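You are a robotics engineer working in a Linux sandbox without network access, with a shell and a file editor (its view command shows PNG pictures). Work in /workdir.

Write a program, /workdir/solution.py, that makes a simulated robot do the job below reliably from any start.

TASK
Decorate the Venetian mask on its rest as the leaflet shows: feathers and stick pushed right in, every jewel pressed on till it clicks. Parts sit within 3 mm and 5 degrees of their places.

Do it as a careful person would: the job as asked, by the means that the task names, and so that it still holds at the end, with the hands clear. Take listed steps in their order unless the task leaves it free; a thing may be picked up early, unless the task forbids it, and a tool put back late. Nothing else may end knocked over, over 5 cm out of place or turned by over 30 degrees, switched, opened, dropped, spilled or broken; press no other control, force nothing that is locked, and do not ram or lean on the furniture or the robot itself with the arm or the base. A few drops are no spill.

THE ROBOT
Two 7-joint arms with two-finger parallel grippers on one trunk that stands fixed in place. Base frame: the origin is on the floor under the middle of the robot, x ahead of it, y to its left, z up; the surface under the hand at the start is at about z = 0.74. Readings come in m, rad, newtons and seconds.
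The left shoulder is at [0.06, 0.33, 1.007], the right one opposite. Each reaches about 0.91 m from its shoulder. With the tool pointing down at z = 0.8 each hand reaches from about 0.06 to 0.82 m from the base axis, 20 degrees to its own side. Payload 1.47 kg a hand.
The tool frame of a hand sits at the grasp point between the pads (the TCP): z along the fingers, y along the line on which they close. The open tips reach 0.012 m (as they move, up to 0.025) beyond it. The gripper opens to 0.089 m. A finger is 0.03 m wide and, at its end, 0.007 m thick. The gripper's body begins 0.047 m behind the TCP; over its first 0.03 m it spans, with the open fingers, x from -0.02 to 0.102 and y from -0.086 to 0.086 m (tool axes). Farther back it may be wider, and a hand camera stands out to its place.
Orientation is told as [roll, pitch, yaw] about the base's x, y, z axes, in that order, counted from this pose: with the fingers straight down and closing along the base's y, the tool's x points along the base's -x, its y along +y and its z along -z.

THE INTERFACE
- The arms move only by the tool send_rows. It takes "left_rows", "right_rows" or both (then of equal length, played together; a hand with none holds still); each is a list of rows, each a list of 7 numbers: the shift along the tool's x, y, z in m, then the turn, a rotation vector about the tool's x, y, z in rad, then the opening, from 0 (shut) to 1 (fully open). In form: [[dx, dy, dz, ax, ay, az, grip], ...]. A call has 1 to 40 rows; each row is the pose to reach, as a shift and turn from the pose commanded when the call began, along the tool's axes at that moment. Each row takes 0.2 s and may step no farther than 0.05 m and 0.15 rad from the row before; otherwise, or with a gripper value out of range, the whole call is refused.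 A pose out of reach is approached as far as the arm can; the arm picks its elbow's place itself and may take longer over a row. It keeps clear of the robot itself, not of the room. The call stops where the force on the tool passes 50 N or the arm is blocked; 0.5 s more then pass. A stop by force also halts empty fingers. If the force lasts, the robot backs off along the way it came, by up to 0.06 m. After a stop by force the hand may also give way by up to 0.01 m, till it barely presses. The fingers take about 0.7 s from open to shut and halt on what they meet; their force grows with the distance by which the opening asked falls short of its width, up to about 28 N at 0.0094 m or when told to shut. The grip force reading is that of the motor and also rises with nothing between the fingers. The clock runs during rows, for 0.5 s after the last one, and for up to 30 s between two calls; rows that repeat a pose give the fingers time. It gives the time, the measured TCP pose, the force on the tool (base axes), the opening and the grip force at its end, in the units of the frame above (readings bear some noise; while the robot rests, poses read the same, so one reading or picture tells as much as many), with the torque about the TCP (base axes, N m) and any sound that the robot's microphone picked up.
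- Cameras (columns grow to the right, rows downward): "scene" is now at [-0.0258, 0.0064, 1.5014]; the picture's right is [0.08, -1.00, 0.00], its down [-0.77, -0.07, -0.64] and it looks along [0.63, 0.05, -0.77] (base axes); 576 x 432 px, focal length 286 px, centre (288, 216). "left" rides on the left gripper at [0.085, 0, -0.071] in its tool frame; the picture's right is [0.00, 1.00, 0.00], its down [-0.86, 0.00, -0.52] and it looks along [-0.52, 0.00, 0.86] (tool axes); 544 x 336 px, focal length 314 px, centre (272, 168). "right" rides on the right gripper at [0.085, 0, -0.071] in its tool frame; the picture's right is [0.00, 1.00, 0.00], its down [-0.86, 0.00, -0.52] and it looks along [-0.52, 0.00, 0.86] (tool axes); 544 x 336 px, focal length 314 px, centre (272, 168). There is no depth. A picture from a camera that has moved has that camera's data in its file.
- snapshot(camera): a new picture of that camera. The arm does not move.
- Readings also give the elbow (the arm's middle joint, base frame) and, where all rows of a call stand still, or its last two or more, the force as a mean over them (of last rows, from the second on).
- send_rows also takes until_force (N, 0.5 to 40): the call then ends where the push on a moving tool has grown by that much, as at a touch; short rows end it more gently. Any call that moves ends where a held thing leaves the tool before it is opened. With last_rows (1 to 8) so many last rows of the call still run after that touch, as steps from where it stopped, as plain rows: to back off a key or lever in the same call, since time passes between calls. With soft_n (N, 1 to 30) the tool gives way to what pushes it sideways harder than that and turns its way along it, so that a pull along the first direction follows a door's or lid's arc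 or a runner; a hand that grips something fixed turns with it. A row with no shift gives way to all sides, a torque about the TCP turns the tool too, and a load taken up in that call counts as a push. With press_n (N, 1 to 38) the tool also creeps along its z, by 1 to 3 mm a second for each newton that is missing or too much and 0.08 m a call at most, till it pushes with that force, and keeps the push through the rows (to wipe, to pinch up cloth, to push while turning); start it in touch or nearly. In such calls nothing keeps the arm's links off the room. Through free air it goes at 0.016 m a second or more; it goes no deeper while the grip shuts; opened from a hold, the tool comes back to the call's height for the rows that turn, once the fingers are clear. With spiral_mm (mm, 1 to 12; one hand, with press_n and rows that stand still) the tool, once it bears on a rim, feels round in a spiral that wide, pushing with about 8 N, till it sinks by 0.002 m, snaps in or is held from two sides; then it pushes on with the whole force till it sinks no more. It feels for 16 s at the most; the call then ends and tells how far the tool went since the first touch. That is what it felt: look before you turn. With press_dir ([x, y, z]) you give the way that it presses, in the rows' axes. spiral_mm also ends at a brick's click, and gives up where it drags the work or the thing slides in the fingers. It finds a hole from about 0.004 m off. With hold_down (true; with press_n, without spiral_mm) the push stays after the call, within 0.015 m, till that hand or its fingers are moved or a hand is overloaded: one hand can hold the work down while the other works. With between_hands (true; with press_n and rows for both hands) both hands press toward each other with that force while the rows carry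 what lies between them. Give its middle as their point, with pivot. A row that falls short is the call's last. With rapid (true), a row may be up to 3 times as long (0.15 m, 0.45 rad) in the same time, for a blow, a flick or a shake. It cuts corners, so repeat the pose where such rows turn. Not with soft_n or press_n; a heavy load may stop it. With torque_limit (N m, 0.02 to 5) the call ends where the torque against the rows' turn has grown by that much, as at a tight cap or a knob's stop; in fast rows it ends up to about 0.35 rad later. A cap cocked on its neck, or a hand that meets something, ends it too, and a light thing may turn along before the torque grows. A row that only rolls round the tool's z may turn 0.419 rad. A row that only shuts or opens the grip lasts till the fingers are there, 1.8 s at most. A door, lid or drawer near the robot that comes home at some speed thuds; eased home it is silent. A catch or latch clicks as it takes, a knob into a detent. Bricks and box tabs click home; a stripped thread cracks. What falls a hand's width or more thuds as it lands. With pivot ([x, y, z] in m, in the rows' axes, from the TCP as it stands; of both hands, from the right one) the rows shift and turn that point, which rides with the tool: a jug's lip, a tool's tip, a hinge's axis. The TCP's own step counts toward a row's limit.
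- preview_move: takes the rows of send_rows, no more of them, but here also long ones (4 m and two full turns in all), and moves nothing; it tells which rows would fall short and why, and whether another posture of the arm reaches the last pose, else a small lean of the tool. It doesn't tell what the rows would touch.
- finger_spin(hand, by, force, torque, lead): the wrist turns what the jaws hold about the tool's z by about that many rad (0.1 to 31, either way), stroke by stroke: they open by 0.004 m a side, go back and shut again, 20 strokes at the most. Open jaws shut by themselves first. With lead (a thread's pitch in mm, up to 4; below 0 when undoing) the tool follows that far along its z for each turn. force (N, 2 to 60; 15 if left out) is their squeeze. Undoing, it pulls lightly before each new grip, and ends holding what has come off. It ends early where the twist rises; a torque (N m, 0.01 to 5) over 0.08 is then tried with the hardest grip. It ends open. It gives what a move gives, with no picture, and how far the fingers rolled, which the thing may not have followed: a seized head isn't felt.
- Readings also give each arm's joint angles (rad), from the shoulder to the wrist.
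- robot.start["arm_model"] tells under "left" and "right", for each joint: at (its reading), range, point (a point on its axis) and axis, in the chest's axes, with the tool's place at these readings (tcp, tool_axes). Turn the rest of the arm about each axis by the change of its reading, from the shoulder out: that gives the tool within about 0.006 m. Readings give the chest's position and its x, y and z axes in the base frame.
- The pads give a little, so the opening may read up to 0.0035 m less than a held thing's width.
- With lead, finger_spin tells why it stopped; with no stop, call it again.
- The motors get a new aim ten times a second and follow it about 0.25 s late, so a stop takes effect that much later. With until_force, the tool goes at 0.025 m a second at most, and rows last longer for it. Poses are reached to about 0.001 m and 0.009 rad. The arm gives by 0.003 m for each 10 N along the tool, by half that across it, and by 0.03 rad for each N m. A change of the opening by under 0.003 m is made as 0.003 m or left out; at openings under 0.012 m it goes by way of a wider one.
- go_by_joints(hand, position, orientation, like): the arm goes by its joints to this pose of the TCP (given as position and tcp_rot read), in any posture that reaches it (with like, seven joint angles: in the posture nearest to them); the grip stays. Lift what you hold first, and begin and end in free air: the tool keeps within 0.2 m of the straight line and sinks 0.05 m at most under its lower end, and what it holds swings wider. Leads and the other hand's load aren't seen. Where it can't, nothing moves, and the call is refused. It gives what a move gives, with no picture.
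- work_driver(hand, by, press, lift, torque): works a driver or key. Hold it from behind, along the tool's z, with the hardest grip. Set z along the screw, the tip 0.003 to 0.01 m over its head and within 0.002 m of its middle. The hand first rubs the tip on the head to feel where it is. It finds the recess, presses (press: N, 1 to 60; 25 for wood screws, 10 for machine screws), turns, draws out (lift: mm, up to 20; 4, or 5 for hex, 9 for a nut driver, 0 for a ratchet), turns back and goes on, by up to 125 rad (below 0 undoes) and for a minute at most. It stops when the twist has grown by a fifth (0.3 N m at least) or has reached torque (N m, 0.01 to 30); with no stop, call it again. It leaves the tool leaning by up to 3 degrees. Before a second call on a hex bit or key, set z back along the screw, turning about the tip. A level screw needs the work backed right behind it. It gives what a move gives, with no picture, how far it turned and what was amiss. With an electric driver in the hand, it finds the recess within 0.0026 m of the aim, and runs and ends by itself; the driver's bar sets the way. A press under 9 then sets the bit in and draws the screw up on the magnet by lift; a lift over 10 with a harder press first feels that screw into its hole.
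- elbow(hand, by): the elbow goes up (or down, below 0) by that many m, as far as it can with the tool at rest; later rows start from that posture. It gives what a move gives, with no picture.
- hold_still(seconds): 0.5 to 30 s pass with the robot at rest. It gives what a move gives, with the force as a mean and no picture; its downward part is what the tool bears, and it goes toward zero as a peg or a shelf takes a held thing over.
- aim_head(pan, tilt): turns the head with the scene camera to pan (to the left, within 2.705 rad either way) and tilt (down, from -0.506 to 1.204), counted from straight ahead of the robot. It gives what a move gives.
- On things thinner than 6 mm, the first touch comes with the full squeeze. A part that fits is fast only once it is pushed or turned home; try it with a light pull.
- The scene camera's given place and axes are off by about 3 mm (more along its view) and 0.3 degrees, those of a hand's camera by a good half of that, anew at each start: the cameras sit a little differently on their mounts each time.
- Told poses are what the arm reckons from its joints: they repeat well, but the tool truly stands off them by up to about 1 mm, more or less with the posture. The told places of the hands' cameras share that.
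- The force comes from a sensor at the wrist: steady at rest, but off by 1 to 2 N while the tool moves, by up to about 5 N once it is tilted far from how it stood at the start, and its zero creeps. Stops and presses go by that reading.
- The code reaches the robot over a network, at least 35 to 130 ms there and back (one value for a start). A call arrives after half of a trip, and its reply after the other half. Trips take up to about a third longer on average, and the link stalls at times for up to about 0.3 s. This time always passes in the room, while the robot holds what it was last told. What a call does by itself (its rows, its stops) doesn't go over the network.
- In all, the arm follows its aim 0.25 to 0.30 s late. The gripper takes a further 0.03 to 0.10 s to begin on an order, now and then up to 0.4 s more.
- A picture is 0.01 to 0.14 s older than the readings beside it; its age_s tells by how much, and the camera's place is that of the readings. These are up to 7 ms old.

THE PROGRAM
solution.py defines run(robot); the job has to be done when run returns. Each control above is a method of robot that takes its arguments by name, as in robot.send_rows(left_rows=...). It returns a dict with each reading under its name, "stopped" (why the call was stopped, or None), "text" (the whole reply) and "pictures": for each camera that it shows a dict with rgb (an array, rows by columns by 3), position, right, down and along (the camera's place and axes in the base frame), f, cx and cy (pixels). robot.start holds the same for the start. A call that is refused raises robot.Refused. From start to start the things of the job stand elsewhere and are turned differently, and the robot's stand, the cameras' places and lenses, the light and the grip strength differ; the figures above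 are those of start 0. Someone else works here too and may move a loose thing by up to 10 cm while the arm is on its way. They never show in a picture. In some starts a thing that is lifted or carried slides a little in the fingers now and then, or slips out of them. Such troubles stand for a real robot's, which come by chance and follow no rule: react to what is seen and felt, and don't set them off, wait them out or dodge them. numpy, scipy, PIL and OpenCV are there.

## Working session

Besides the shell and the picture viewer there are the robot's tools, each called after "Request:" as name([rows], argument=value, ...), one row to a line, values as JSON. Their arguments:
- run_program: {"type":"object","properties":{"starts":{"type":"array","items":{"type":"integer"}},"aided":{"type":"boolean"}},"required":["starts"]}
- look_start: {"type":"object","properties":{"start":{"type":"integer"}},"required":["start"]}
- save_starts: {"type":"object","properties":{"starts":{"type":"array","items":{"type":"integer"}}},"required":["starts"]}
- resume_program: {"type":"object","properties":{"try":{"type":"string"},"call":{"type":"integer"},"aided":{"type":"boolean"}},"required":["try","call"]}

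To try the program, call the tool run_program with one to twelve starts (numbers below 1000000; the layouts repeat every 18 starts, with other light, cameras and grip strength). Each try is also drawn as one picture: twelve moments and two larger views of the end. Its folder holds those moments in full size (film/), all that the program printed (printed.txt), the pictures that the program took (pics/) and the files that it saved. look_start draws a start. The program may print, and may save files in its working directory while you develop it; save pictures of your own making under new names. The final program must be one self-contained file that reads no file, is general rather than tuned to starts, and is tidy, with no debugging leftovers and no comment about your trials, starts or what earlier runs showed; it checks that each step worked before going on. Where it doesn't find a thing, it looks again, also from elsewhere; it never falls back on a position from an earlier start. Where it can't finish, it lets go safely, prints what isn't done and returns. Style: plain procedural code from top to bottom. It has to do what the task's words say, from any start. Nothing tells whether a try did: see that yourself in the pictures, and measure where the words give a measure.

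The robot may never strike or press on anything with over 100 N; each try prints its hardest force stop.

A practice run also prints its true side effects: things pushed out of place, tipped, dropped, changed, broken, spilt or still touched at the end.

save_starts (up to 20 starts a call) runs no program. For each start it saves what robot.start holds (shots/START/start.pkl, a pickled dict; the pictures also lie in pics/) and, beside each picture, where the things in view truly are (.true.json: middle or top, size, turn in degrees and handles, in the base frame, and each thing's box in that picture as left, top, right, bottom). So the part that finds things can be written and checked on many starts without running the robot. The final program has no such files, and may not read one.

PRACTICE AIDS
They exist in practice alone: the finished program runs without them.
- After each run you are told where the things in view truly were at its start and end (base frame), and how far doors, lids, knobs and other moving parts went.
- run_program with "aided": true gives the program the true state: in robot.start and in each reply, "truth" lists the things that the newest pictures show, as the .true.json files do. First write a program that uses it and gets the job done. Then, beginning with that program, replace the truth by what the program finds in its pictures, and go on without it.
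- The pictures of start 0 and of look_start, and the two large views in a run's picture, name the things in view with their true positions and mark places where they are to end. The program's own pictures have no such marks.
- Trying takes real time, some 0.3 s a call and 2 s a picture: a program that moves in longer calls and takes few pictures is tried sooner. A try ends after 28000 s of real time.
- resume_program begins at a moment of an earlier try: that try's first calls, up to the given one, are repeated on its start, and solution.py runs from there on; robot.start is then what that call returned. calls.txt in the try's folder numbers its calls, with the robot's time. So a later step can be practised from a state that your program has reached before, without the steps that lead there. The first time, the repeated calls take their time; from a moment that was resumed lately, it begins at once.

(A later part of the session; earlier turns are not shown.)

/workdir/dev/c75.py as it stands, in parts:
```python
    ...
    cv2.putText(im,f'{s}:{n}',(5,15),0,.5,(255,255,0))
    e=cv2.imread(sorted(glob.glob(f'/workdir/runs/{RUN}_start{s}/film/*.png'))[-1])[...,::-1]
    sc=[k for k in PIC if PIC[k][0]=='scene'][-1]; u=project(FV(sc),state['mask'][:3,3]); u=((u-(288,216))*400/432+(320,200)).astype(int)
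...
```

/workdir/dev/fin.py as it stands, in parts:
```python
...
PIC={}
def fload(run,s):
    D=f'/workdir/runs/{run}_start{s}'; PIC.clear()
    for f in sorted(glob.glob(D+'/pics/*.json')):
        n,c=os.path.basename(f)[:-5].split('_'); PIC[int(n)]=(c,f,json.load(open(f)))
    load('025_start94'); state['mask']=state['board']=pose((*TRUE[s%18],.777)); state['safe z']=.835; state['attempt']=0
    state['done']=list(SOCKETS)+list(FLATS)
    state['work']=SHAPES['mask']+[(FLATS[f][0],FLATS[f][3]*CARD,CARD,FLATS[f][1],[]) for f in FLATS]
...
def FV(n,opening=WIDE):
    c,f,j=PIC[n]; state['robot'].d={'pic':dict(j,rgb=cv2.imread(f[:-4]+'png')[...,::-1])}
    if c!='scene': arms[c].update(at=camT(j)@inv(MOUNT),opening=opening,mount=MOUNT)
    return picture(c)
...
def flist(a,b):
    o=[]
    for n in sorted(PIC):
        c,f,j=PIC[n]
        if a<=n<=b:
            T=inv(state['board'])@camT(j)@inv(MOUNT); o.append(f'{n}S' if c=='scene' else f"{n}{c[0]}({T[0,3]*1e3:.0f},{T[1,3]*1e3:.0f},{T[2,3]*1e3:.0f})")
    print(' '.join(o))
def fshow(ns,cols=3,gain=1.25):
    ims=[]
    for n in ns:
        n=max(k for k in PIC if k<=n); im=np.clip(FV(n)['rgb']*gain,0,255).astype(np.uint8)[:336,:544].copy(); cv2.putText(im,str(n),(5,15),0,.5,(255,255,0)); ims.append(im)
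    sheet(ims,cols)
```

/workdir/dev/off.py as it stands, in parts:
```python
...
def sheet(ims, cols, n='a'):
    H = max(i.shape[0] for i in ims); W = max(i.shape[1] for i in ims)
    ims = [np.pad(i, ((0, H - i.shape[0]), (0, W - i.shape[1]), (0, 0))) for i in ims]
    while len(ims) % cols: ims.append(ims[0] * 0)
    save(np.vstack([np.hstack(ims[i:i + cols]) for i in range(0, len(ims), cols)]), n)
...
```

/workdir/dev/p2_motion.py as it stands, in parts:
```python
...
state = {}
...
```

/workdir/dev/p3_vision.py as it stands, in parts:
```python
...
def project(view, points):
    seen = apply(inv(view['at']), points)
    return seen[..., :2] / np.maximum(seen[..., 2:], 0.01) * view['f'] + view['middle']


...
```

```bash
cd /workdir; sed -n 1130,1740p solution.py
```

```text
    raise NotFound('it was not found')


def other_grips(name):
    """All the ways in which the pads meet a part at opposite points: a frame between them, with y
    along the line on which they close, and the width."""
    edges = [edge for *_, edge, _ in SHAPES[name] if edge is not BALL]
    points = np.vstack([edge_points(edge, False)[0] for edge in edges])
    for heading in np.arange(0, 360, 180 if name in SOCKETS else 6) * DEG:
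        along, across = (points @ pose(yaw=heading)[:2, :2]).T
        for x in np.arange(along.min(), along.max(), 5 * MM):
            xs, ys = (values[abs(along - x) < 15 * MM] for values in (along - x, across))
            sides, width = (ys.min(), ys.max()), np.ptp(ys)
            a, b = (xs[(abs(ys - y) < 0.7 * MM) & (abs(xs) < 11 * MM)] for y in sides)
            if 7 * MM < width < 78 * MM and abs(a[:, None] - b).min(initial=1) < 0.12 * width:
                yield pose(yaw=heading) @ pose((x, sum(sides) / 2, 0)), width


def footprint(G, width):
    """Points under the fingertips as they come down for a grip."""
    return apply(G, [(x * MM, side * (width / 2 + y * MM), tip_length(width))
                     for x in range(-15, 16, 3) for y in (5, 8, 11) for side in (1, -1)])


def failures_at(G):
    """How often a grip much like this one has failed."""
    return sum(norm((G - B)[:3, 3]) < 12 * MM and abs(G[:3, 1] @ B[:3, 1]) > 0.95
               for B in state['bad grips'])


def free_grip(hand, name, T, goal):
    """The grip for which the fingers have the most room where a part lies, and the width there.
    The hand keeps clear of the leaflet and of its wrist's limit, also with the part at its goal."""
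    middle = apply(T, middle_of(SHAPES[name])[0])
    room = room_on_board(overview(apply(inv(state['board']), middle) / MM + (-20, 0, 150), hand))

    def upright(frame, width):
        x, y, z = (T @ frame)[:3, 1]
        return (pose((T @ frame)[:3, 3], np.arctan2(-x, y), 0, np.arcsin(z))
                @ tool((0, 0, -5 * MM), 0, 0, width)), width

    def is_awkward(G):
        return (inv(state['board']) @ G @ MOUNT)[0, 3] > 140 * MM or wrist_room(hand, G) < 15 * DEG

    def cost(grip):
        G, width = grip
        crowding = ramp(room(footprint(G, width)[None]), 4 * MM, 0).mean()
        lopsided = 2 * abs(G[2, 1]) + 2 * norm(G[:2, 3] - middle[:2])
        awkward = is_awkward(G) or is_awkward(goal @ inv(T) @ G)
        return crowding + lopsided + awkward + failures_at(G)

    return min((upright(*grip) for grip in other_grips(name)), key=cost)


def bare_place(hand, name, T, fingers):
    """The place in front of the mask where a part and the fingers round it have the most room."""
    room = room_on_board(overview((-100, 60 * SIDE[hand], 170), hand))
    middle = middle_of(SHAPES[name])[0]
    edge = np.vstack([rim(np.eye(4), layer[3])[::2] for layer in SHAPES[name]])
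    inside = [middle + (edge[::2] - middle) * share for share in (0.25, 0.5, 0.75) if name in FLATS]
    points = np.vstack([edge, *inside, fingers, footprint(*grip_of(name))])
    places = [state['board'] @ pose((x * MM, y * MM, BOARD_Z + CARD), yaw * DEG) @ pose(-middle)
              for x in range(-160, -99, 10) for y in range(-160, 161, 10)
              for yaw in range(0, 360, 15)]
    crowding = ramp(room(np.array([apply(P, points) for P in places])), 12 * MM, 0).mean(1)
    turns = np.array([abs(wrap(yaw_of(P) - yaw_of(T))) for P in places])
    return places[np.argmin(crowding + 0.02 * turns)]


def set_aside(name, T):
    """Lays a part where it can be gripped in the usual way: where that has worked before, or else
    on the bare board."""
    home, middle = state['homes'].get(name, T), middle_of(SHAPES[name])[0]
    hand = hand_for(apply(T, middle), apply(home, middle), reach=0.62)
    G, width = free_grip(hand, name, T, home)
    place = bare_place(hand, name, T, footprint(inv(T) @ G, width)) if home is T else home
    travel(hand, above(G), width + 8 * MM)
    down = place @ inv(T) @ lift_part(hand, G, width, 4 * MM, min(width, 6 * MM))
    travel(hand, raised(down, 20 * MM))
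    feel(hand, raised(down, -4 * MM), step=2 * MM)
    release(hand, 4 * MM)
    state['homes'].pop(name, None)
    state['bad grips'].clear()


def lift_part(hand, G, width, room, squeeze):
    state['bad grips'].append(G)
    at = take(hand, G, width, room, squeeze)
    if feel(hand, raised(at, 10 * MM), force=5, step=4 * MM):
        release(hand, 3 * MM)
        raise Trouble('it is caught on something')
    state['bad grips'].pop()
    return at


def pick_part(hand, name, T):
    """Grips a part and lifts it a little; gives its pose in the tool's frame."""
    grip, width = grip_of(name)
    if tilt_of(T) > 8 * DEG or failures_at(T @ grip):
        set_aside(name, T)
        raise Trouble('it had to be laid straight first')
    squeeze = 8 * MM if name in SOCKETS else 5.5 * MM
    held = inv(lift_part(hand, T @ grip, width, 5 * MM, squeeze)) @ T
    held[1, 3] = inv(grip)[1, 3]
    if name in FLATS:
        state['homes'].setdefault(name, T)
    return held


def sight(hand, name, held):
    """Takes the held part's pose in the fingers, and the mask's, from one picture."""
    view = picture(hand)
    if name in SOCKETS:
        play = np.array([MM, 0.3 * MM, MM, 0.01 * DEG, 2 * DEG, 0.2 * DEG])
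    else:
        play = spread(2, 0.3, 1, 3)
    T, share = fit_outline([view], SHAPES[name], view['tool'] @ held, play, (12, 6, 3, 2))
    if name in FLATS and share < 0.5:
        raise Trouble('it has shifted in the fingers')
    cover_part(view, SHAPES[name], T)
    follow_mask(view)
    return inv(view['tool']) @ T


def check_part(hand, name):
    """Looks at a part on the mask; gives its pose, and its shift and turn from where it belongs."""
    shape = SHAPES[name]
    if arms[hand]['grip'] < 1:
        set_grip(hand, WIDE)
    view = picture(hand)
    in_sight = dict(view, clear=view['clear'].copy())
    if name in SOCKETS:
        cover_part(in_sight, state['work'], state['mask'])
    play = spread(3, 0.1, 0.5, 2) if name in SOCKETS else spread(2, 2, 2, 2)
    T, share = fit_outline([in_sight], shape, place_of(name), play, (12, 8, 4, 2, 2))
    if share < least_share(name):
        raise Trouble('it is not in its place')
    cover_part(view, shape, T)
    follow_mask(view)
    middle = pose(middle_of(shape)[0])
    return T, untwist(inv(place_of(name) @ middle) @ T @ middle)


def depth_in(name, T):
    return -(inv(state['mask'] @ SOCKETS[name]) @ T)[0, 3]


def push_in(hand, name, T):
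    """Grips a feather or the stick that is in its socket, and pushes till it meets the end."""
    if name == 'stick':
        grip, width = tool((75 * MM, 0, -5 * MM), 0, 0, 8.5 * MM), 8.5 * MM
    else:
        grip, width = tool((98 * MM, 0, -4 * MM), 0, -10 * DEG, 28.8 * MM), 28.8 * MM
    travel(hand, above(T @ grip), width + 16 * MM)
    at = take(hand, T @ grip, width, 8 * MM, 5 * MM)
    way = (DEPTH + 9 * MM - depth_in(name, T)) * (state['mask'] @ SOCKETS[name])[:3, 0]
    touched = feel(hand, shifted(at, -way), force=2.5, step=0.8 * MM)
    release(hand, 5 * MM)
    if not touched:
        raise Trouble('it was not felt to reach the end of its socket')


def insert_rod(name):
    """Pushes a feather or the stick right into its socket. A feather comes in with its far end
    raised, which would else brush the leaflet."""
    hand, T = find_part(name)
    if depth_in(name, T) > 2 * MM and norm((inv(place_of(name)) @ T)[1:3, 3]) < 6 * MM:
        return push_in(hand, name, T)
    held = pick_part(hand, name, T)
    rise = 0 if name == 'stick' else -7 * DEG

    def way_in(depth, nudge=(0, 0)):
        tip = pose((-depth, nudge[1], nudge[0]), 0, rise * ramp(depth, 9 * MM, -3 * MM))
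        return state['mask'] @ SOCKETS[name] @ tip @ inv(held)

    def reached():
        return depth_in(name, arms[hand]['at'] @ held)

    travel(hand, raised(way_in(-3 * MM), 15 * MM))
    for count, nudge in enumerate(NUDGES):
        seen = sight(hand, name, held)
        if count and norm((seen - held)[:3, 3]) > 2.2 * MM:
            held = seen
        approach(hand, way_in(-3 * MM, nudge))
        touched = feel(hand, way_in(9 * MM, nudge), way_in(DEPTH + 9 * MM, nudge), force=3)
        if touched and 6 * MM < reached() < DEPTH - 1.5 * MM:
            feel(hand, way_in(DEPTH + 12 * MM, nudge), force=6)
        if touched and reached() > DEPTH - 4 * MM:
            break
        move(hand, way_in(min(9 * MM, reached()), nudge), way_in(-4 * MM, nudge),
             raised(way_in(-3 * MM), 15 * MM), step=4 * MM, rest=1)
    else:
        raise Trouble('it does not go into its socket')
    release(hand, 5 * MM)
    if check_part(hand, name)[1][0] > 4 * MM:
        raise Trouble('it is not right in')


def lay_flat(name):
    """Lowers a flat part over its pegs."""
    hand, T = find_part(name)
    held = pick_part(hand, name, T)
    travel(hand, raised(state['mask'], 24 * MM) @ inv(held))
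    for nudge in NUDGES:
        seen = sight(hand, name, held)
        grip = pose((*nudge, 0)) @ inv(seen)
        hover, seat = raised(state['mask'], 21 * MM) @ grip, place_of(name) @ grip
        approach(hand, hover)
        feel(hand, seat, force=2)
        if arms[hand]['at'][2, 3] < seat[2, 3] + (7 if name == 'crown' else 5) * MM:
            break
        move(hand, raised(hover, 3 * MM), step=5 * MM, rest=1)
    else:
        raise Trouble('it does not go over its pegs')
    release(hand, 3 * MM)
    off = check_part(hand, name)[1]
    if norm(off[:3]) > 2.5 * MM or norm(off[3:]) > 2.6 * DEG:
        raise Trouble('it does not lie flat on the mask')
    colour, edge, _, layer, _ = FLATS[name]
    state['work'].append((colour, layer * CARD, CARD, edge, []))


def push_home(name):
    """Pushes a feather or the stick right in once more, since work on the mask may loosen them.
    The jaws shut on the socket's line, which also sets them straight."""
    G = place_of(name) @ tool((75 * MM, 0, 0), 0, -10 * DEG)
    hand = hand_for(G[:3, 3], reach=0)
    travel(hand, above(G), WIDE)
    out, aside = check_part(hand, name)[1][:2]
    for _ in range(3):
        push_in(hand, name, place_of(name) @ pose((out, 0, 0)))
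        out, aside = check_part(hand, name)[1][:2]
        if max(out, abs(aside)) < 1.4 * MM:
            break
    if max(out, abs(aside)) > 2.8 * MM:
        raise Trouble('it is not right in')


# ---------------------------------------------------------------- jewels

RIGHTING_HEADING = 95 * DEG
RIGHTING_LEAN = -25 * DEG


def loose_jewels(view, on_mask=False):
    """Spots in a picture that may be loose jewels, either beside the mask or on it."""
    level = state['board'][2, 3] + JEWEL_MIDDLE + (CARD if on_mask else (BOARD_Z + TABLE_Z) / 2)
    area = pose(onto(view, view['middle'], level), yaw_of(state['board']))
    size = view['at'][2, 3] - level
    work = [np.float32(project(view, edge)) for edge in outlines()[1:]]
    spots = []
    for point, amounts in spot_jewels(view, area, (0.6 * size, 1.1 * size)):
        pixel = project(view, point)
        point = onto(view, pixel, floor_under(point) + JEWEL_MIDDLE)
        x, y, z = apply(inv(state['board']), point)
        if on_mask:
            loose = z > 0 and all(norm(point - other) > 11 * MM for other in jewels_on_pegs())
        else:
            loose = all(cv2.pointPolygonTest(edge, pixel, True) < -2 for edge in work)
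        if loose and -0.24 < x < 0.19 and abs(y) < 0.46:
            spots.append((point, amounts))
    return spots


def promise(amounts, colour):
    """How much a spot looks like the wanted jewel. One that shows no stone may be any of them."""
    stone = max(amounts[c] for c in STONES)
    if stone < 0.06:
        return (amounts['gold'] + amounts['pearl']) if colour == 'pearl' else amounts['gold'] / 20
    return stone if colour != 'pearl' and amounts[colour] > stone / 2 else 0


def jewel_picture(hand, point):
    """A picture in which the mask counts as hiding a jewel that lies lower."""
    view = picture(hand)
    for T, edge in surfaces()[1:]:
        if T[2, 3] > point[2] + 12 * MM:
            cover(view, rim(T, edge), False)
    return view


def viewpoints(hand, point):
    """Two poses from which a hand sees a point from either side. They are turned round it where
    the arm would not reach them, and after failed attempts."""
    wanted = np.pi + 0.7 * np.sin(2 * (state['attempt'] // 2))

    def pair(heading):
        return [above(pose(point, heading) @ tool(np.array([45, 80 * side, 50]) * MM, 0))
                for side in (1, -1)]

    def cost(heading):
        far = np.array([from_shoulder(hand, T[:3, 3])[0] for T in pair(heading)])
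        return abs(heading - wanted) + 100 * norm(far - np.clip(far, NEAREST, REACH))

    heading = min(wanted + np.arange(-90, 91, 10) * DEG, key=cost)
    return sorted(pair(heading), key=lambda T: norm((T - arms[hand]['at'])[:3, 3]))


def look_at_jewel(hand, point):
    """Pictures a jewel from two sides; gives its colour, its pose and the pictures."""
    views = []
    for T in viewpoints(hand, point):
        go_to_look(hand, T)
        views.append(jewel_picture(hand, point))
    near = [spot for spot, _ in spot_jewels(views[0], pose(point), (15 * MM, 15 * MM))
            if norm(spot - point) < 25 * MM]
    levels = state['board'][2, 3] + JEWEL_MIDDLE + np.array([BOARD_Z, TABLE_Z])
    for guess in sorted(near, key=lambda spot: norm(spot - point))[:1] + [point]:
        for level in (point[2], *levels[abs(levels - point[2]) > 3 * MM]):
            colour, J = make_out_jewel(views, onto(views[0], project(views[0], guess), level))
            if colour and all(norm(J[:3, 3] - other) > 9 * MM for other in jewels_on_pegs()):
                return colour, J, views
    return None, J, views


def obstacles(views, J):
    """Points that the fingers have to keep clear of: edges, pegs and other jewels."""
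    others = jewels_on_pegs() + [spot for view in views for spot, amounts in loose_jewels(view)
                                 if max(amounts[c] for c in (*STONES, 'gold')) > 0.03]
    tops = ([(other + UP * 6 * MM, 8 * MM) for other in others]
            + [(apply(state['mask'], top), 2.5 * MM) for top in PEGS.values()])
    rings = [np.insert(circle(top[:2], radius), 2, top[2], axis=1) for top, radius in tops
             if norm((top - J[:3, 3])[:2]) > radius + 3 * MM]
    return np.vstack(outlines() + rings)


def jewel_grip(J, colour, heading, ahead, lean):
    """The tool's pose that has a jewel's collar so far ahead of the middle of the pads, and the
    lowest corner of the fingers just over the floor."""
    collar = apply(J, (0, 0, -2.5 * MM))
    height = collar[2] - floor_under(J[:3, 3]) - MM
    depth = (height + ahead * np.sin(lean) - 15 * MM * abs(np.sin(lean))) / np.cos(lean)
    return pose(collar, heading, lean) @ tool((-ahead, 0, -depth), 0, 0, jewel_width(colour))


def take_jewel(hand, colour, J, views, choices, lean=0.0):
    """Grips a jewel in the best of the (heading, ahead, cost) choices for which the fingers have
    room, but not as in a grip that has just failed; gives its pose in the tool's frame."""
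    width, points = jewel_width(colour), obstacles(views, J)
    heights = points[:, 2] - floor_under(J[:3, 3])
    around, overhead = points[heights > 2 * MM], points[heights > 22 * MM]

    def room(G, points):
        x, y, z = apply(inv(G), points).T
        over_tips = (tip_length(width) - z) / MM
        finger = np.interp(over_tips, (6.5, 8, 26, 30), (7.5, 13.5, 13.5, 22)) * MM
        return np.maximum(abs(x) - 15 * MM, abs(y) - width / 2 - 3.5 * MM - finger).min(initial=1)

    def worth(choice):
        heading, ahead, cost = choice
        G = jewel_grip(J, colour, heading, ahead, lean)
        failures = sum(np.cos(heading - h) > 0.9 and abs(ahead) <= abs(a)
                       for h, a in state['bad grips'])
        awkward = wrist_room(hand, G) < 20 * DEG
        return 2 * min(room(G, around), 3 * MM) - cost - MM * awkward - 5 * MM * failures

    margin = (1 - 1.5 * state['searches']) * MM
    choices = [c for c in choices if room(jewel_grip(J, colour, *c[:2], lean), overhead) > margin]
    if not choices:
        raise NotFound('a jewel lies under an edge of the mask')
    heading, ahead, _ = max(choices, key=worth)
    travel(hand, raised(jewel_grip(J, colour, heading, ahead, lean), 24 * MM), width + 24 * MM)
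    tipped = is_tipped(J)
    views = views + [jewel_picture(hand, J[:3, 3])]
    J, share = refine_jewel(views, colour, J, (2, 2, 10 * tipped, 10 * tipped))
    state['bad grips'].append((heading, ahead))
    if share < 0.2:
        raise Trouble('the jewel has been moved')
    G = raised(jewel_grip(J, colour, heading, ahead, lean), -2.5 * MM)
    held = inv(take(hand, G, width, 3.5 * MM, width, (1 if tipped else 2) * MM)) @ J
    held[1, 3] = 0
    state['bad grips'].pop()
    away = [way for way in (J[:3, 3] - overhead) * [1, 1, 0] if norm(way) < width / 2 + 3 * MM]
    if away:  # Lifted here, it could catch on an edge.
        move(hand, shifted(arms[hand]['aim'], unit(sum(away)) * 10 * MM), step=3 * MM)
    return held


def free_spot(hand):
    """A place on the board in front of the mask with room to lean the hand."""
    room_at = room_on_board(overview((-110, 90, 130), hand))
    places = np.array([[(x * MM, y * MM, BOARD_Z)
                        for x in range(-155, -119, 5) for y in range(-20, 260, 5)]])
    room = room_at(apply(state['board'], places + (0, 8 * MM, 0)))
    best = np.argmax(np.minimum(room, 32 * MM) - 0.02 * norm(places - (-0.145, 0.05, 0), axis=2))
    return state['board'] @ pose(places[0, best], RIGHTING_HEADING)


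def base_heading(J):
    """The heading from a tipped jewel's stone to its base. Any will do if its axis is upright."""
    if np.sin(tilt_of(J)) < 0.3:
        return yaw_of(state['board']) + RIGHTING_HEADING
    return np.arctan2(-J[1, 2], -J[0, 2])


def shift_jewel(hand, colour, J, views):
    """Sets a jewel down on a free spot, turned for righting; gives its new place."""
    spot, heading = free_spot(hand), base_heading(J)
    askew = 0.2 + 3.5 * np.sin(tilt_of(J))
    choices = [(heading + turn, ahead * MM, (askew * abs(np.sin(turn)) + 0.015 * ahead ** 2) * MM)
               for turn in np.arange(0, 360, 15) * DEG
               for ahead in (-14.5, -12, -9, -6, 0, 6, 9, 12, 14.5)]
    held = take_jewel(hand, colour, J, views, choices)
    J = arms[hand]['at'] @ held
    down = spot @ inv(pose((*J[:2, 3], floor_under(J[:3, 3])), base_heading(J))) @ arms[hand]['at']
    travel(hand, raised(down, 6 * MM))
    feel(hand, raised(down, -4 * MM))
    release(hand, 4 * MM)
    return spot[:3, 3] + UP * JEWEL_MIDDLE


def turn_jewel(hand, colour, J, views):
    """Rolls a tipped jewel a quarter turn by leaning the hand, so that it settles on its base."""
    heading = base_heading(J)
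    held = take_jewel(hand, colour, J, views, [(heading, -6 * MM, 0)], RIGHTING_LEAN)
    at = arms[hand]['aim']
    collar = apply(at @ held, (0, 0, -2.5 * MM))
    way = [raised(pose(collar, heading, turn * DEG) @ inv(pose(collar, heading)) @ at, 19 * MM)
           for turn in range(0, 91, 6)]
    move(hand, *way, step=12 * MM, rest=2)
    feel(hand, raised(way[-1], -12 * MM), step=MM)
    release(hand, 4 * MM, raised(way[-1], 10 * MM), above(way[4]))


def stand_up(hand, colour, J, views):
    """Stands a tipped jewel on its base with the left hand; gives its colour, pose and pictures."""
    heading = yaw_of(state['board']) + RIGHTING_HEADING
    for _ in range(4):
        colour, J, views = look_at_jewel('left', shift_jewel(hand, colour, J, views))
        hand = 'left'
        if colour and is_tipped(J) and np.cos(base_heading(J) - heading) > 0.9:
            turn_jewel(hand, colour, J, views)
            colour, J, views = look_at_jewel(hand, J[:3, 3])
        if not colour:
            raise Trouble('a jewel is not where it was set down')
        if not is_tipped(J):
            return colour, J, views
    raise Trouble('a jewel does not stay upright')


def find_jewel(peg):
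    """Searches the work area for a peg's jewel, standing up tipped ones that may be it; gives the
    hand over it, its pose and the pictures."""
    colour, tried = JEWELS[peg][0], []
    for view in overviews((-160, 180)):
        strays = loose_jewels(view, True) if state['attempt'] else []
        spots = sorted(loose_jewels(view), key=lambda spot: -promise(spot[1], colour))
        for point, amounts in strays + spots:
            if promise(amounts, colour) < 0.01 or any(norm(point - old) < 12 * MM for old in tried):
                continue
            hand = hand_for(point, apply(state['mask'], PEGS[peg]))
            if not is_handy(hand, point):
                hand = hand_for(point, reach=0)
            seen, J, views = look_at_jewel(hand, point)
            to_be_righted = seen is not None and is_tipped(J)
            if seen in (colour, None) or to_be_righted:
                forget(point, 11 * MM)
            if to_be_righted:
                hand, (seen, J, views) = 'left', stand_up(hand, seen, J, views)
            if seen == colour:
                return hand, J, views
            tried.append(point)
    raise NotFound('its jewel was not found')


def pick_jewel(peg):
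    """Grips a peg's jewel with a hand that reaches the peg, at that edge of the pads which keeps
    them off its neighbours; gives the hand, and the jewel's place in the tool's frame."""
    colour = JEWELS[peg][0]
    hand, J, views = find_jewel(peg)
    if hand != hand_for(apply(state['mask'], PEGS[peg])):
        point = J[:3, 3]
        if not is_handy(OTHER[hand], point):
            point = shift_jewel(hand, colour, J, views)
        hand = OTHER[hand]
        seen, J, views = look_at_jewel(hand, point)
        if seen != colour or is_tipped(J):
            raise Trouble('the jewel is not where it was seen')
    side = 1 if peg == 'upper middle' and 'lower middle' in state['done'] else -1
    choices = [(np.pi + turn, side * off * MM, abs(turn) * 0.3 * MM + (off - 7) * 0.4 * MM)
               for turn in np.arange(-180, 180, 15) * DEG for off in (7, 10, 12)]
    return hand, take_jewel(hand, colour, J, views, choices)[:3, 3]


def sweep_under_frill():
    """Wipes along the mask's rest with one fingertip, which brings out a jewel that has rolled
    under the left frill."""
    def beside(bearing, ahead=0):
        middle = state['mask'] @ pose((-10 * MM, 61 * MM, BOARD_Z + 5 * MM), bearing * DEG)
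        corner = middle @ pose((58 * MM, ahead * MM, 0), 90 * DEG, 0, 47 * DEG)
        return corner @ tool((-15 * MM, WIDE / 2, 0), 0, 0, WIDE)

    way = [beside(115, -25), *map(beside, range(115, 171, 5)), beside(170, 20)]
    hover = way[0] @ pose((0, 0, -90 * MM))
    hand = 'right' if is_handy('right', hover[:3, 3]) else 'left'
    travel(hand, hover, WIDE)
    approach(hand, raised(way[0], 4 * MM))
    feel(hand, raised(way[0], -5 * MM), step=MM)
    lift = (arms[hand]['at'] - way[0])[2, 3] + 1.8 * MM
    feel(hand, raised(way[0], lift))
    feel(hand, *[raised(T, lift) for T in way[1:]], force=5, step=3 * MM)
    out = arms[hand]['aim'] @ pose((0, 0, -45 * MM))
    move(hand, out, raised(out, 50 * MM), step=8 * MM)


def press(hand, force):
    """Presses straight down. The arm gives outward under such a load, so the command leans toward
    the shoulder."""
    start = arms[hand]['aim']
    way = -UP - 0.42 * pose(yaw=from_shoulder(hand, start[:3, 3])[1])[:3, 0]
    if not feel(hand, shifted(start, way * force * 1.1 * MM), force=force, step=1.5 * MM):
        move(hand, arms[hand]['at'], step=5 * MM)


def bring_jewel(peg):
    """Puts a jewel on its peg, and presses as hard as the grip bears."""
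    hand, held = pick_jewel(peg)

    def on_peg(height, nudge=(0, 0)):
        top = state['mask'] @ pose(PEGS[peg], JEWELS[peg][1] * DEG)
        return top @ pose((*nudge, JEWEL_MIDDLE + height)) @ DOWN @ pose(-held)

    travel(hand, on_peg(16 * MM))
    state['clicked'] = False
    for nudge in NUDGES:
        follow_mask(picture(hand))
        approach(hand, on_peg(3 * MM, nudge))
        feel(hand, on_peg(-8 * MM, nudge), force=3, step=MM)
        if arms[hand]['at'][2, 3] < on_peg(-1.5 * MM)[2, 3]:
            break
        move(hand, on_peg(16 * MM), step=6 * MM, rest=1)
    else:
        raise Trouble('the jewel does not find its peg')
    state['on peg'], arms[hand]['taken'] = peg, None
    press(hand, 28)
    release(hand, 2.5 * MM)


def set_jewel(peg):
    """Presses a jewel onto its peg till it clicks, if need be with the shut fingertips."""
    colour, heading = JEWELS[peg]
    try:
        if state['on peg'] != peg:
            bring_jewel(peg)
    except NotFound:
        with suppress(Trouble):
            sweep_under_frill()
        raise
    top = state['mask'] @ tool(PEGS[peg] + UP * jewel_rings(colour)[1][-1, 0], heading * DEG)
    hand = hand_for(top[:3, 3])
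    for _ in range(3):
        if state['clicked']:
            return
        travel(hand, raised(top, 10 * MM), 0)
        touched = feel(hand, raised(top, -5 * MM))
        if not touched or not -2 * MM < (arms[hand]['at'] - top)[2, 3] < 5 * MM:
            state['on peg'] = None
            raise Trouble('the jewel is not on its peg')
        press(hand, 39)
        height = (arms[hand]['at'] - top)[2, 3]
        move(hand, above(arms[hand]['aim']), step=8 * MM)
    if not state['clicked'] and height > MM:
        raise Trouble('the jewel did not click')


# ---------------------------------------------------------------- the job

STAGES = [('put in the', insert_rod, SOCKETS), ('lay on the', lay_flat, FLATS),
          ('set the jewel at the', set_jewel, JEWELS), ('push home the', push_home, SOCKETS)]


def persist(step, name):
    """Tries a step several times, letting go safely and looking anew after each failure; tells
    whether it worked."""
    state.update({'bad grips': [], 'searches': 0})
    for attempt in range(12):
        state['attempt'] = attempt
        try:
            let_go()
            if not state['mask known']:
                prepare()
            step(name)
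            state['done'].append(name)
            return True
        except (Trouble, state['robot'].Refused) as trouble:
            print(f'{name}: {trouble}')
            hands = [arm['at'][:3, 3] for arm in arms.values()]
            state['ended at'] = min(hands, key=lambda at: at[2])
            state['overviews'].clear()
            state['searches'] += isinstance(trouble, NotFound)
            if state['searches'] == 3:
                break
    return False


def run(robot):
    begin(robot)
    undone = []
    for words, step, names in STAGES:
        for _ in range(0 if undone else 2):  # A part may come free once the others are in place.
            names = [name for name in names if not persist(step, name)]
        undone += [f'{words} {name}' for name in names]
    with suppress(Trouble, robot.Refused):
        let_go()
        for hand in arms:
            park(hand)
    print('Not done: ' + '; '.join(undone) if undone else 'The mask is decorated.')
```

```bash
cd /workdir/dev; cat > c83.py <<'E'
from fin import *
RUN=sys.argv[1]; ims=[]
for s in map(int,sys.argv[2:]):
    fload(RUN,s)
    e=cv2.imread(sorted(glob.glob(f'/workdir/runs/{RUN}_start{s}/film/*.png'))[-1])[...,::-1]
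    sc=[k for k in PIC if PIC[k][0]=='scene'][-1]; u=project(FV(sc),state['mask'][:3,3]); u=((u-(288,216))*400/432+(320,200)).astype(int)
    c=cv2.resize(np.clip(e[u[1]-36:u[1]+30,u[0]-50:u[0]+50]*1.25,0,255).astype(np.uint8),None,fx=4,fy=4,interpolation=cv2.INTER_CUBIC)
    cv2.putText(c,str(s),(2,14),0,.5,(255,255,0)); ims.append(c)
sheet(ims,4)
E
python3 c83.py 040 271 272 273 277 280 281 282 283 284 285 286 287; cp ../pics/a.png ../pics/v3.png; ls ../runs/040_start281 ../runs/040_start281/film; grep -c -i "click\|snap" ../runs/040_start*/calls.txt; head -5 ../runs/040_start281/calls.txt
```

```text
../runs/040_start281:
calls.txt
film
film.png
pics
printed.txt
solution.py

../runs/040_start281/film:
00_0s.png
01_43s.png
02_75s.png
03_134s.png
04_214s.png
05_330s.png
06_453s.png
07_625s.png
08_772s.png
09_961s.png
10_1125s.png
11_1386s.png
../runs/040_start271/calls.txt:118
../runs/040_start272/calls.txt:105
../runs/040_start273/calls.txt:140
../runs/040_start277/calls.txt:121
../runs/040_start280/calls.txt:121
../runs/040_start281/calls.txt:185
../runs/040_start282/calls.txt:111
../runs/040_start283/calls.txt:119
../runs/040_start284/calls.txt:116
../runs/040_start285/calls.txt:123
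../runs/040_start286/calls.txt:115
../runs/040_start287/calls.txt:107
1 4.2 s send_rows
2 8.4 s send_rows
3 9.5 s aim_head
4 9.5 s snapshot
5 15.0 s send_rows
```

View /workdir/pics/v3.png

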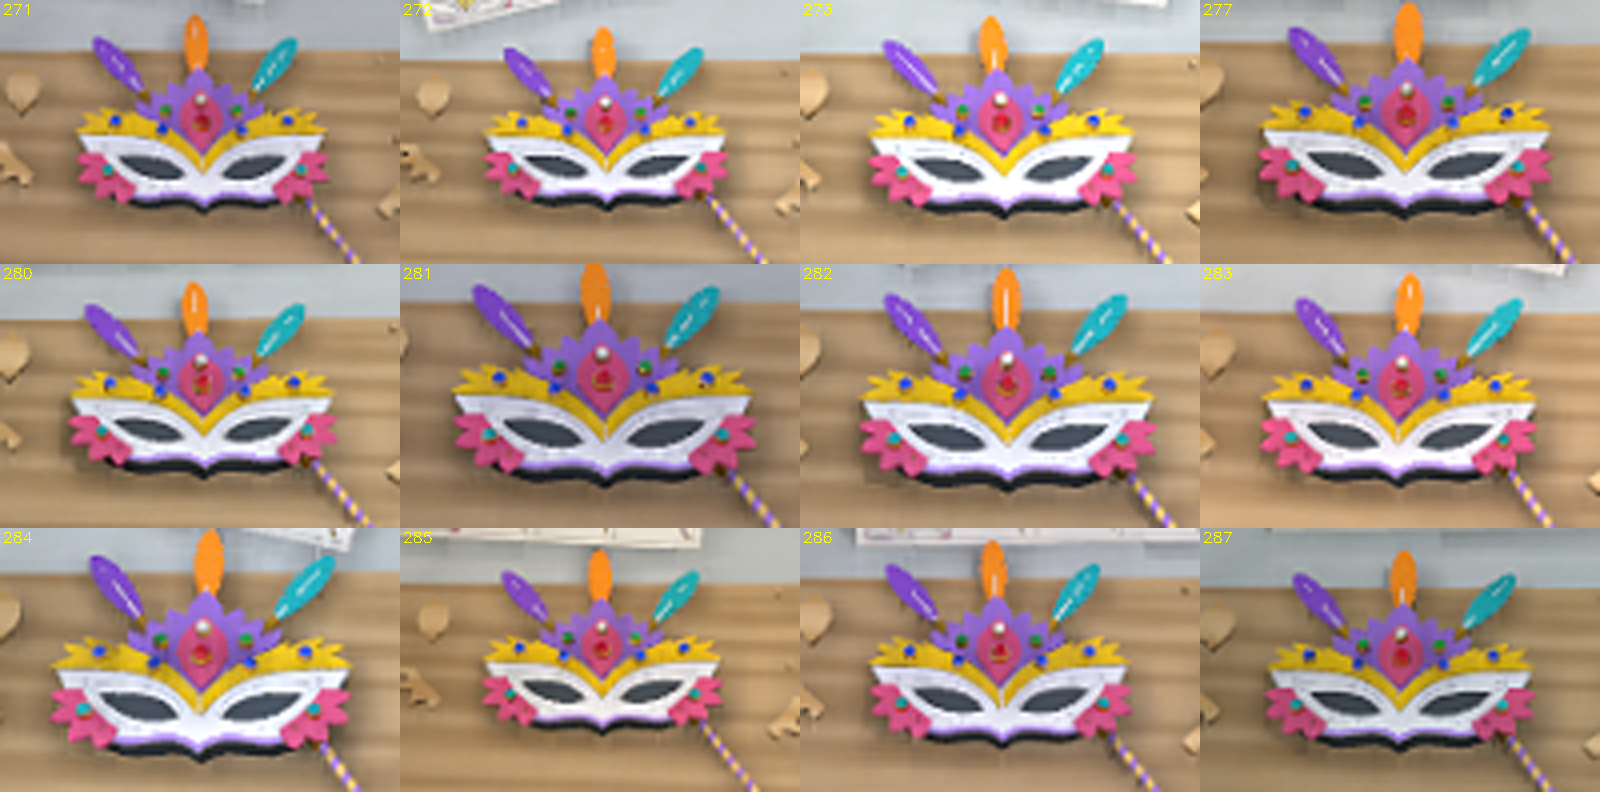

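View /workdir/runs/040_start281/film.png

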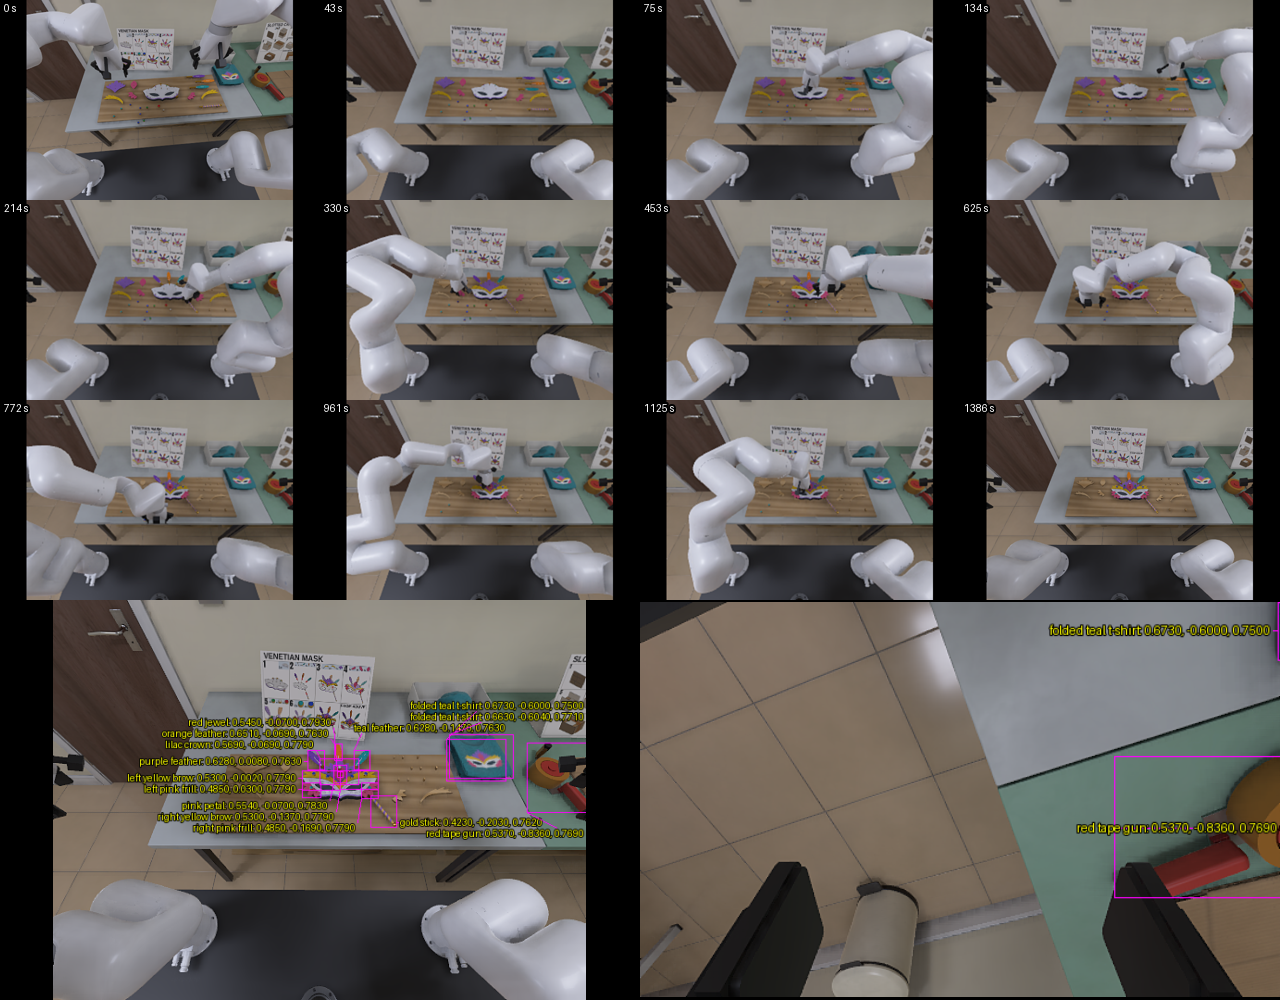

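```bash
cd /workdir/dev; cat c78.py; python3 c78.py 040 271 272 273 277 280 281 282 283 284 285 286 287; grep -n "TRUE" off.py | head -3; cat ../runs/040_start272/printed.txt
```

```text
from fin import *
RUN=sys.argv[1]
for s in map(int,sys.argv[2:]):
    fload(RUN,s); wb(); M0=state['mask']
    ns=[n for n in sorted(PIC) if PIC[n][0]!='scene'][-16:]; o=[]
    for name in SOCKETS:
        state['mask']=M0; c=apply(place_of(name),(.085,0,0))
        n=max(k for k in ns if norm((camT(PIC[k][2])@inv(MOUNT))[:2,3]-c[:2])<.03)
        v=FV(n); shape=SHAPES[name]; ins=dict(v,clear=v['clear'].copy()); cover_part(ins,state['work'],state['mask'])
        T,share=fit_outline([ins],shape,place_of(name),spread(3,.1,.5,2),(16,12,8,4,2,2)); cover_part(v,shape,T)
        try: follow_mask(v,((4,(16,8,4,2,2)),))
        except Trouble: o.append('?')
        mid=pose(middle_of(shape)[0]); e=six(inv(place_of(name)@mid)@T@mid)
        o.append(f'{name[:3]} {e[0]:4.1f} {e[1]:4.1f} {e[5]:4.1f}')
    print(s,' | '.join(o))
print([ (n,middle_of(SHAPES[n])[0]*1e3) for n in SOCKETS])
271 ? | pur -0.7  1.5 -0.0 | ? | ora  2.2 -1.6 -0.4 | ? | tea  0.9 -1.4  0.2 | sti  4.3  0.1 -0.4
272 pur  0.5 -0.4 -0.2 | ora  0.5 -0.2  0.0 | tea  0.5  0.6  0.3 | sti -0.8 -0.3 -0.5
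273 pur  0.1  0.1 -0.7 | ora -0.1  0.3  0.6 | tea  0.6 -0.6  0.2 | sti -0.0 -0.3 -0.3
277 pur  1.5 -0.4 -0.1 | ora  1.4  0.7  1.1 | tea  0.8  0.6  0.5 | sti -1.8  0.8  0.7
280 pur  1.5 -0.3 -0.2 | ? | ora  2.2  1.8 -0.0 | ? | tea  0.3  1.1  0.0 | sti  3.9 -0.8 -0.1
281 ? | pur  1.4  0.0 -0.5 | ora  0.9  0.0  0.3 | tea  1.8  0.6  0.3 | sti  3.1 -0.6 -0.2
282 pur  1.2 -0.4 -0.2 | ora  0.0 -0.6 -0.2 | tea  0.6 -0.1  0.3 | sti -1.5  1.2  0.9
283 pur  1.5 -0.0  1.1 | ora  1.9  0.2  0.7 | tea  1.6 -0.0  0.1 | ? | sti  1.0 -1.3  0.4
284 pur  0.8 -0.0  0.2 | ora  0.9  0.6  0.8 | tea  1.3  1.0  1.0 | sti  0.6  0.6  0.7
285 pur  1.3 -0.3  0.2 | ora  0.9  0.7  1.1 | tea  1.4  0.3  0.2 | sti  0.7  0.6  0.3
286 pur  1.8 -1.0  0.8 | ora  0.3 -0.3  0.0 | tea -0.0 -0.5 -0.0 | sti  0.1  0.1  0.5
287 pur  1.1  0.6  0.3 | ora  0.2  1.3  0.8 | ? | tea  0.8  1.4 -0.7 | sti -1.7  1.2  0.9
[('purple feather', array([73.2,  0. ,  0. ])), ('orange feather', array([73.2,  0. ,  0. ])), ('teal feather', array([73.2,  0. ,  0. ])), ('stick', array([77.75,  0.  ,  0.  ]))]
43:TRUE = {0:(.477,.13),1:(.427,-.07),2:(.527,-.02),3:(.527,-.07),4:(.477,.08),5:(.577,.03),6:(.527,.03),7:(.577,.03),8:(.527,.03),9:(.477,.08),10:(.577,-.07),11:(.527,-.07),12:(.527,-.02),13:(.477,.08),14:(.477,.08),15:(.477,-.02),16:(.427,-.07),17:(.527,.03)}
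The mask is decorated.
```

```bash
cd /workdir/dev; python3 - <<'E'
from fin import *
fload('040',281); flist(520,720)
E
cat c65.py
```

```text
523l(7,47,52) 527l(6,48,52) 532l(6,48,52) 536l(7,48,52) 540l(7,47,52) 549r(74,-2,204) 551r(7,-39,82) 553r(-89,91,82) 557l(-239,351,57) 559l(-144,224,57) 561l(-92,180,58) 564l(-187,308,57) 567r(-33,-383,58) 569r(-129,-254,59) 572l(-9,170,161) 576l(-197,73,57) 578l(-293,202,57) 581l(-218,169,12) 589l(7,46,52) 593l(7,47,52) 597l(7,48,52) 611l(-200,393,58) 613l(-200,234,58) 615l(-147,191,58) 617l(-148,351,58) 619l(-123,121,132) 622l(-124,271,131) 624l(-9,171,162) 627l(-89,431,231) 629l(-124,-79,132) 633r(-8,-171,161) 636l(86,270,202) 639r(72,-0,201) 641r(-88,-214,59) 643r(-88,-374,59) 646l(61,431,231) 649r(-123,-280,133) 651r(87,-270,203) 653r(-180,-279,59) 655r(-181,-439,59) 657r(-180,-333,58) 659r(-180,-173,59) 662r(-88,-431,233) 664r(63,-430,232) 674l(-9,171,159) 676l(-48,134,79) 678l(-48,-25,79) 680l(-109,91,142) 683l(-15,60,49) 696l(-189,-29,58) 698l(-189,130,58) 701l(-146,49,27) 711l(-191,131,57) 713l(-191,-30,58) 716l(-154,59,23)
from off import *
# last true place of each jewel relative to its peg
for D in sorted(glob.glob('/workdir/runs/039_*')):
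    load(D); best={}; tilt=0
    for n in sorted(META):
        d=META[n]
        if d['board'] is None: continue
        for t in d['truth']:
            if t['name']=='card mask': tilt=max(tilt,t['tilt'])
            if 'yaw' in t and ('jewel' in t['name'] or 'stud' in t['name']):
                for peg,(c,_) in JEWELS.items():
                    e=(t['centre']-apply(d['mask'],PEGS[peg]))*1e3
                    if peg in d['done'] and norm(e[:2])<5: best[peg]=f"{e[2]:.1f}"+('' if c in t['name'] and t['tilt']<3 else '!')
    print(D[-12:],'mask tilt',tilt,[best.get(p) for p in JEWELS])
```

```bash
cd /workdir/dev; python3 - <<'E'
from fin import *
fload('040',281); flist(490,526); fshow([519,523,540,549,553,572,581,589,597,624,674,683],cols=3)
E
sed -n 520,552p ../runs/040_start281/calls.txt | tr '\n' ';'; echo; sed -n 586,612p ../runs/040_start281/calls.txt | tr '\n' ';'
```

```text
491l(-9,170,161) 493l(-255,246,57) 496l(-255,86,57) 499l(-218,166,12) 507l(7,47,52) 511l(6,47,52) 515l(7,48,52) 519l(7,47,52) 523l(7,47,52)
520 910.7 s snapshot;521 912.5 s send_rows;522 912.5 s snapshot;523 916.5 s send_rows;524 919.0 s send_rows;525 919.1 s snapshot;526 920.6 s send_rows;527 923.3 s send_rows;528 924.0 s send_rows;529 925.2 s send_rows;530 927.8 s send_rows;531 929.8 s send_rows;532 931.0 s send_rows;533 931.0 s snapshot;534 932.4 s send_rows;535 933.9 s send_rows;536 935.3 s send_rows;537 935.3 s snapshot;538 936.8 s send_rows;539 938.4 s send_rows;540 939.8 s send_rows;541 939.8 s snapshot;542 941.2 s send_rows;543 943.5 s send_rows;544 948.2 s send_rows;545 949.4 s send_rows;546 951.0 s send_rows;547 952.0 s send_rows;548 953.1 s send_rows;549 955.4 s send_rows;550 960.9 s send_rows;551 962.1 s send_rows;552 967.1 s send_rows;
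586 1040.2 s send_rows;587 1043.5 s send_rows;588 1043.6 s snapshot;589 1047.0 s send_rows;590 1050.2 s send_rows;591 1050.2 s snapshot;592 1052.5 s send_rows;593 1052.6 s snapshot;594 1055.3 s send_rows;595 1055.3 s snapshot;596 1057.3 s send_rows;597 1057.3 s snapshot;598 1060.5 s send_rows;599 1060.6 s snapshot;600 1062.4 s send_rows;601 1062.4 s snapshot;602 1067.9 s send_rows;603 1067.9 s snapshot;604 1069.9 s send_rows;605 1069.9 s snapshot;606 1074.9 s send_rows;607 1079.3 s send_rows;608 1081.3 s send_rows;609 1082.3 s send_rows;610 1090.9 s send_rows;611 1093.3 s send_rows;612 1096.5 s send_rows;
```

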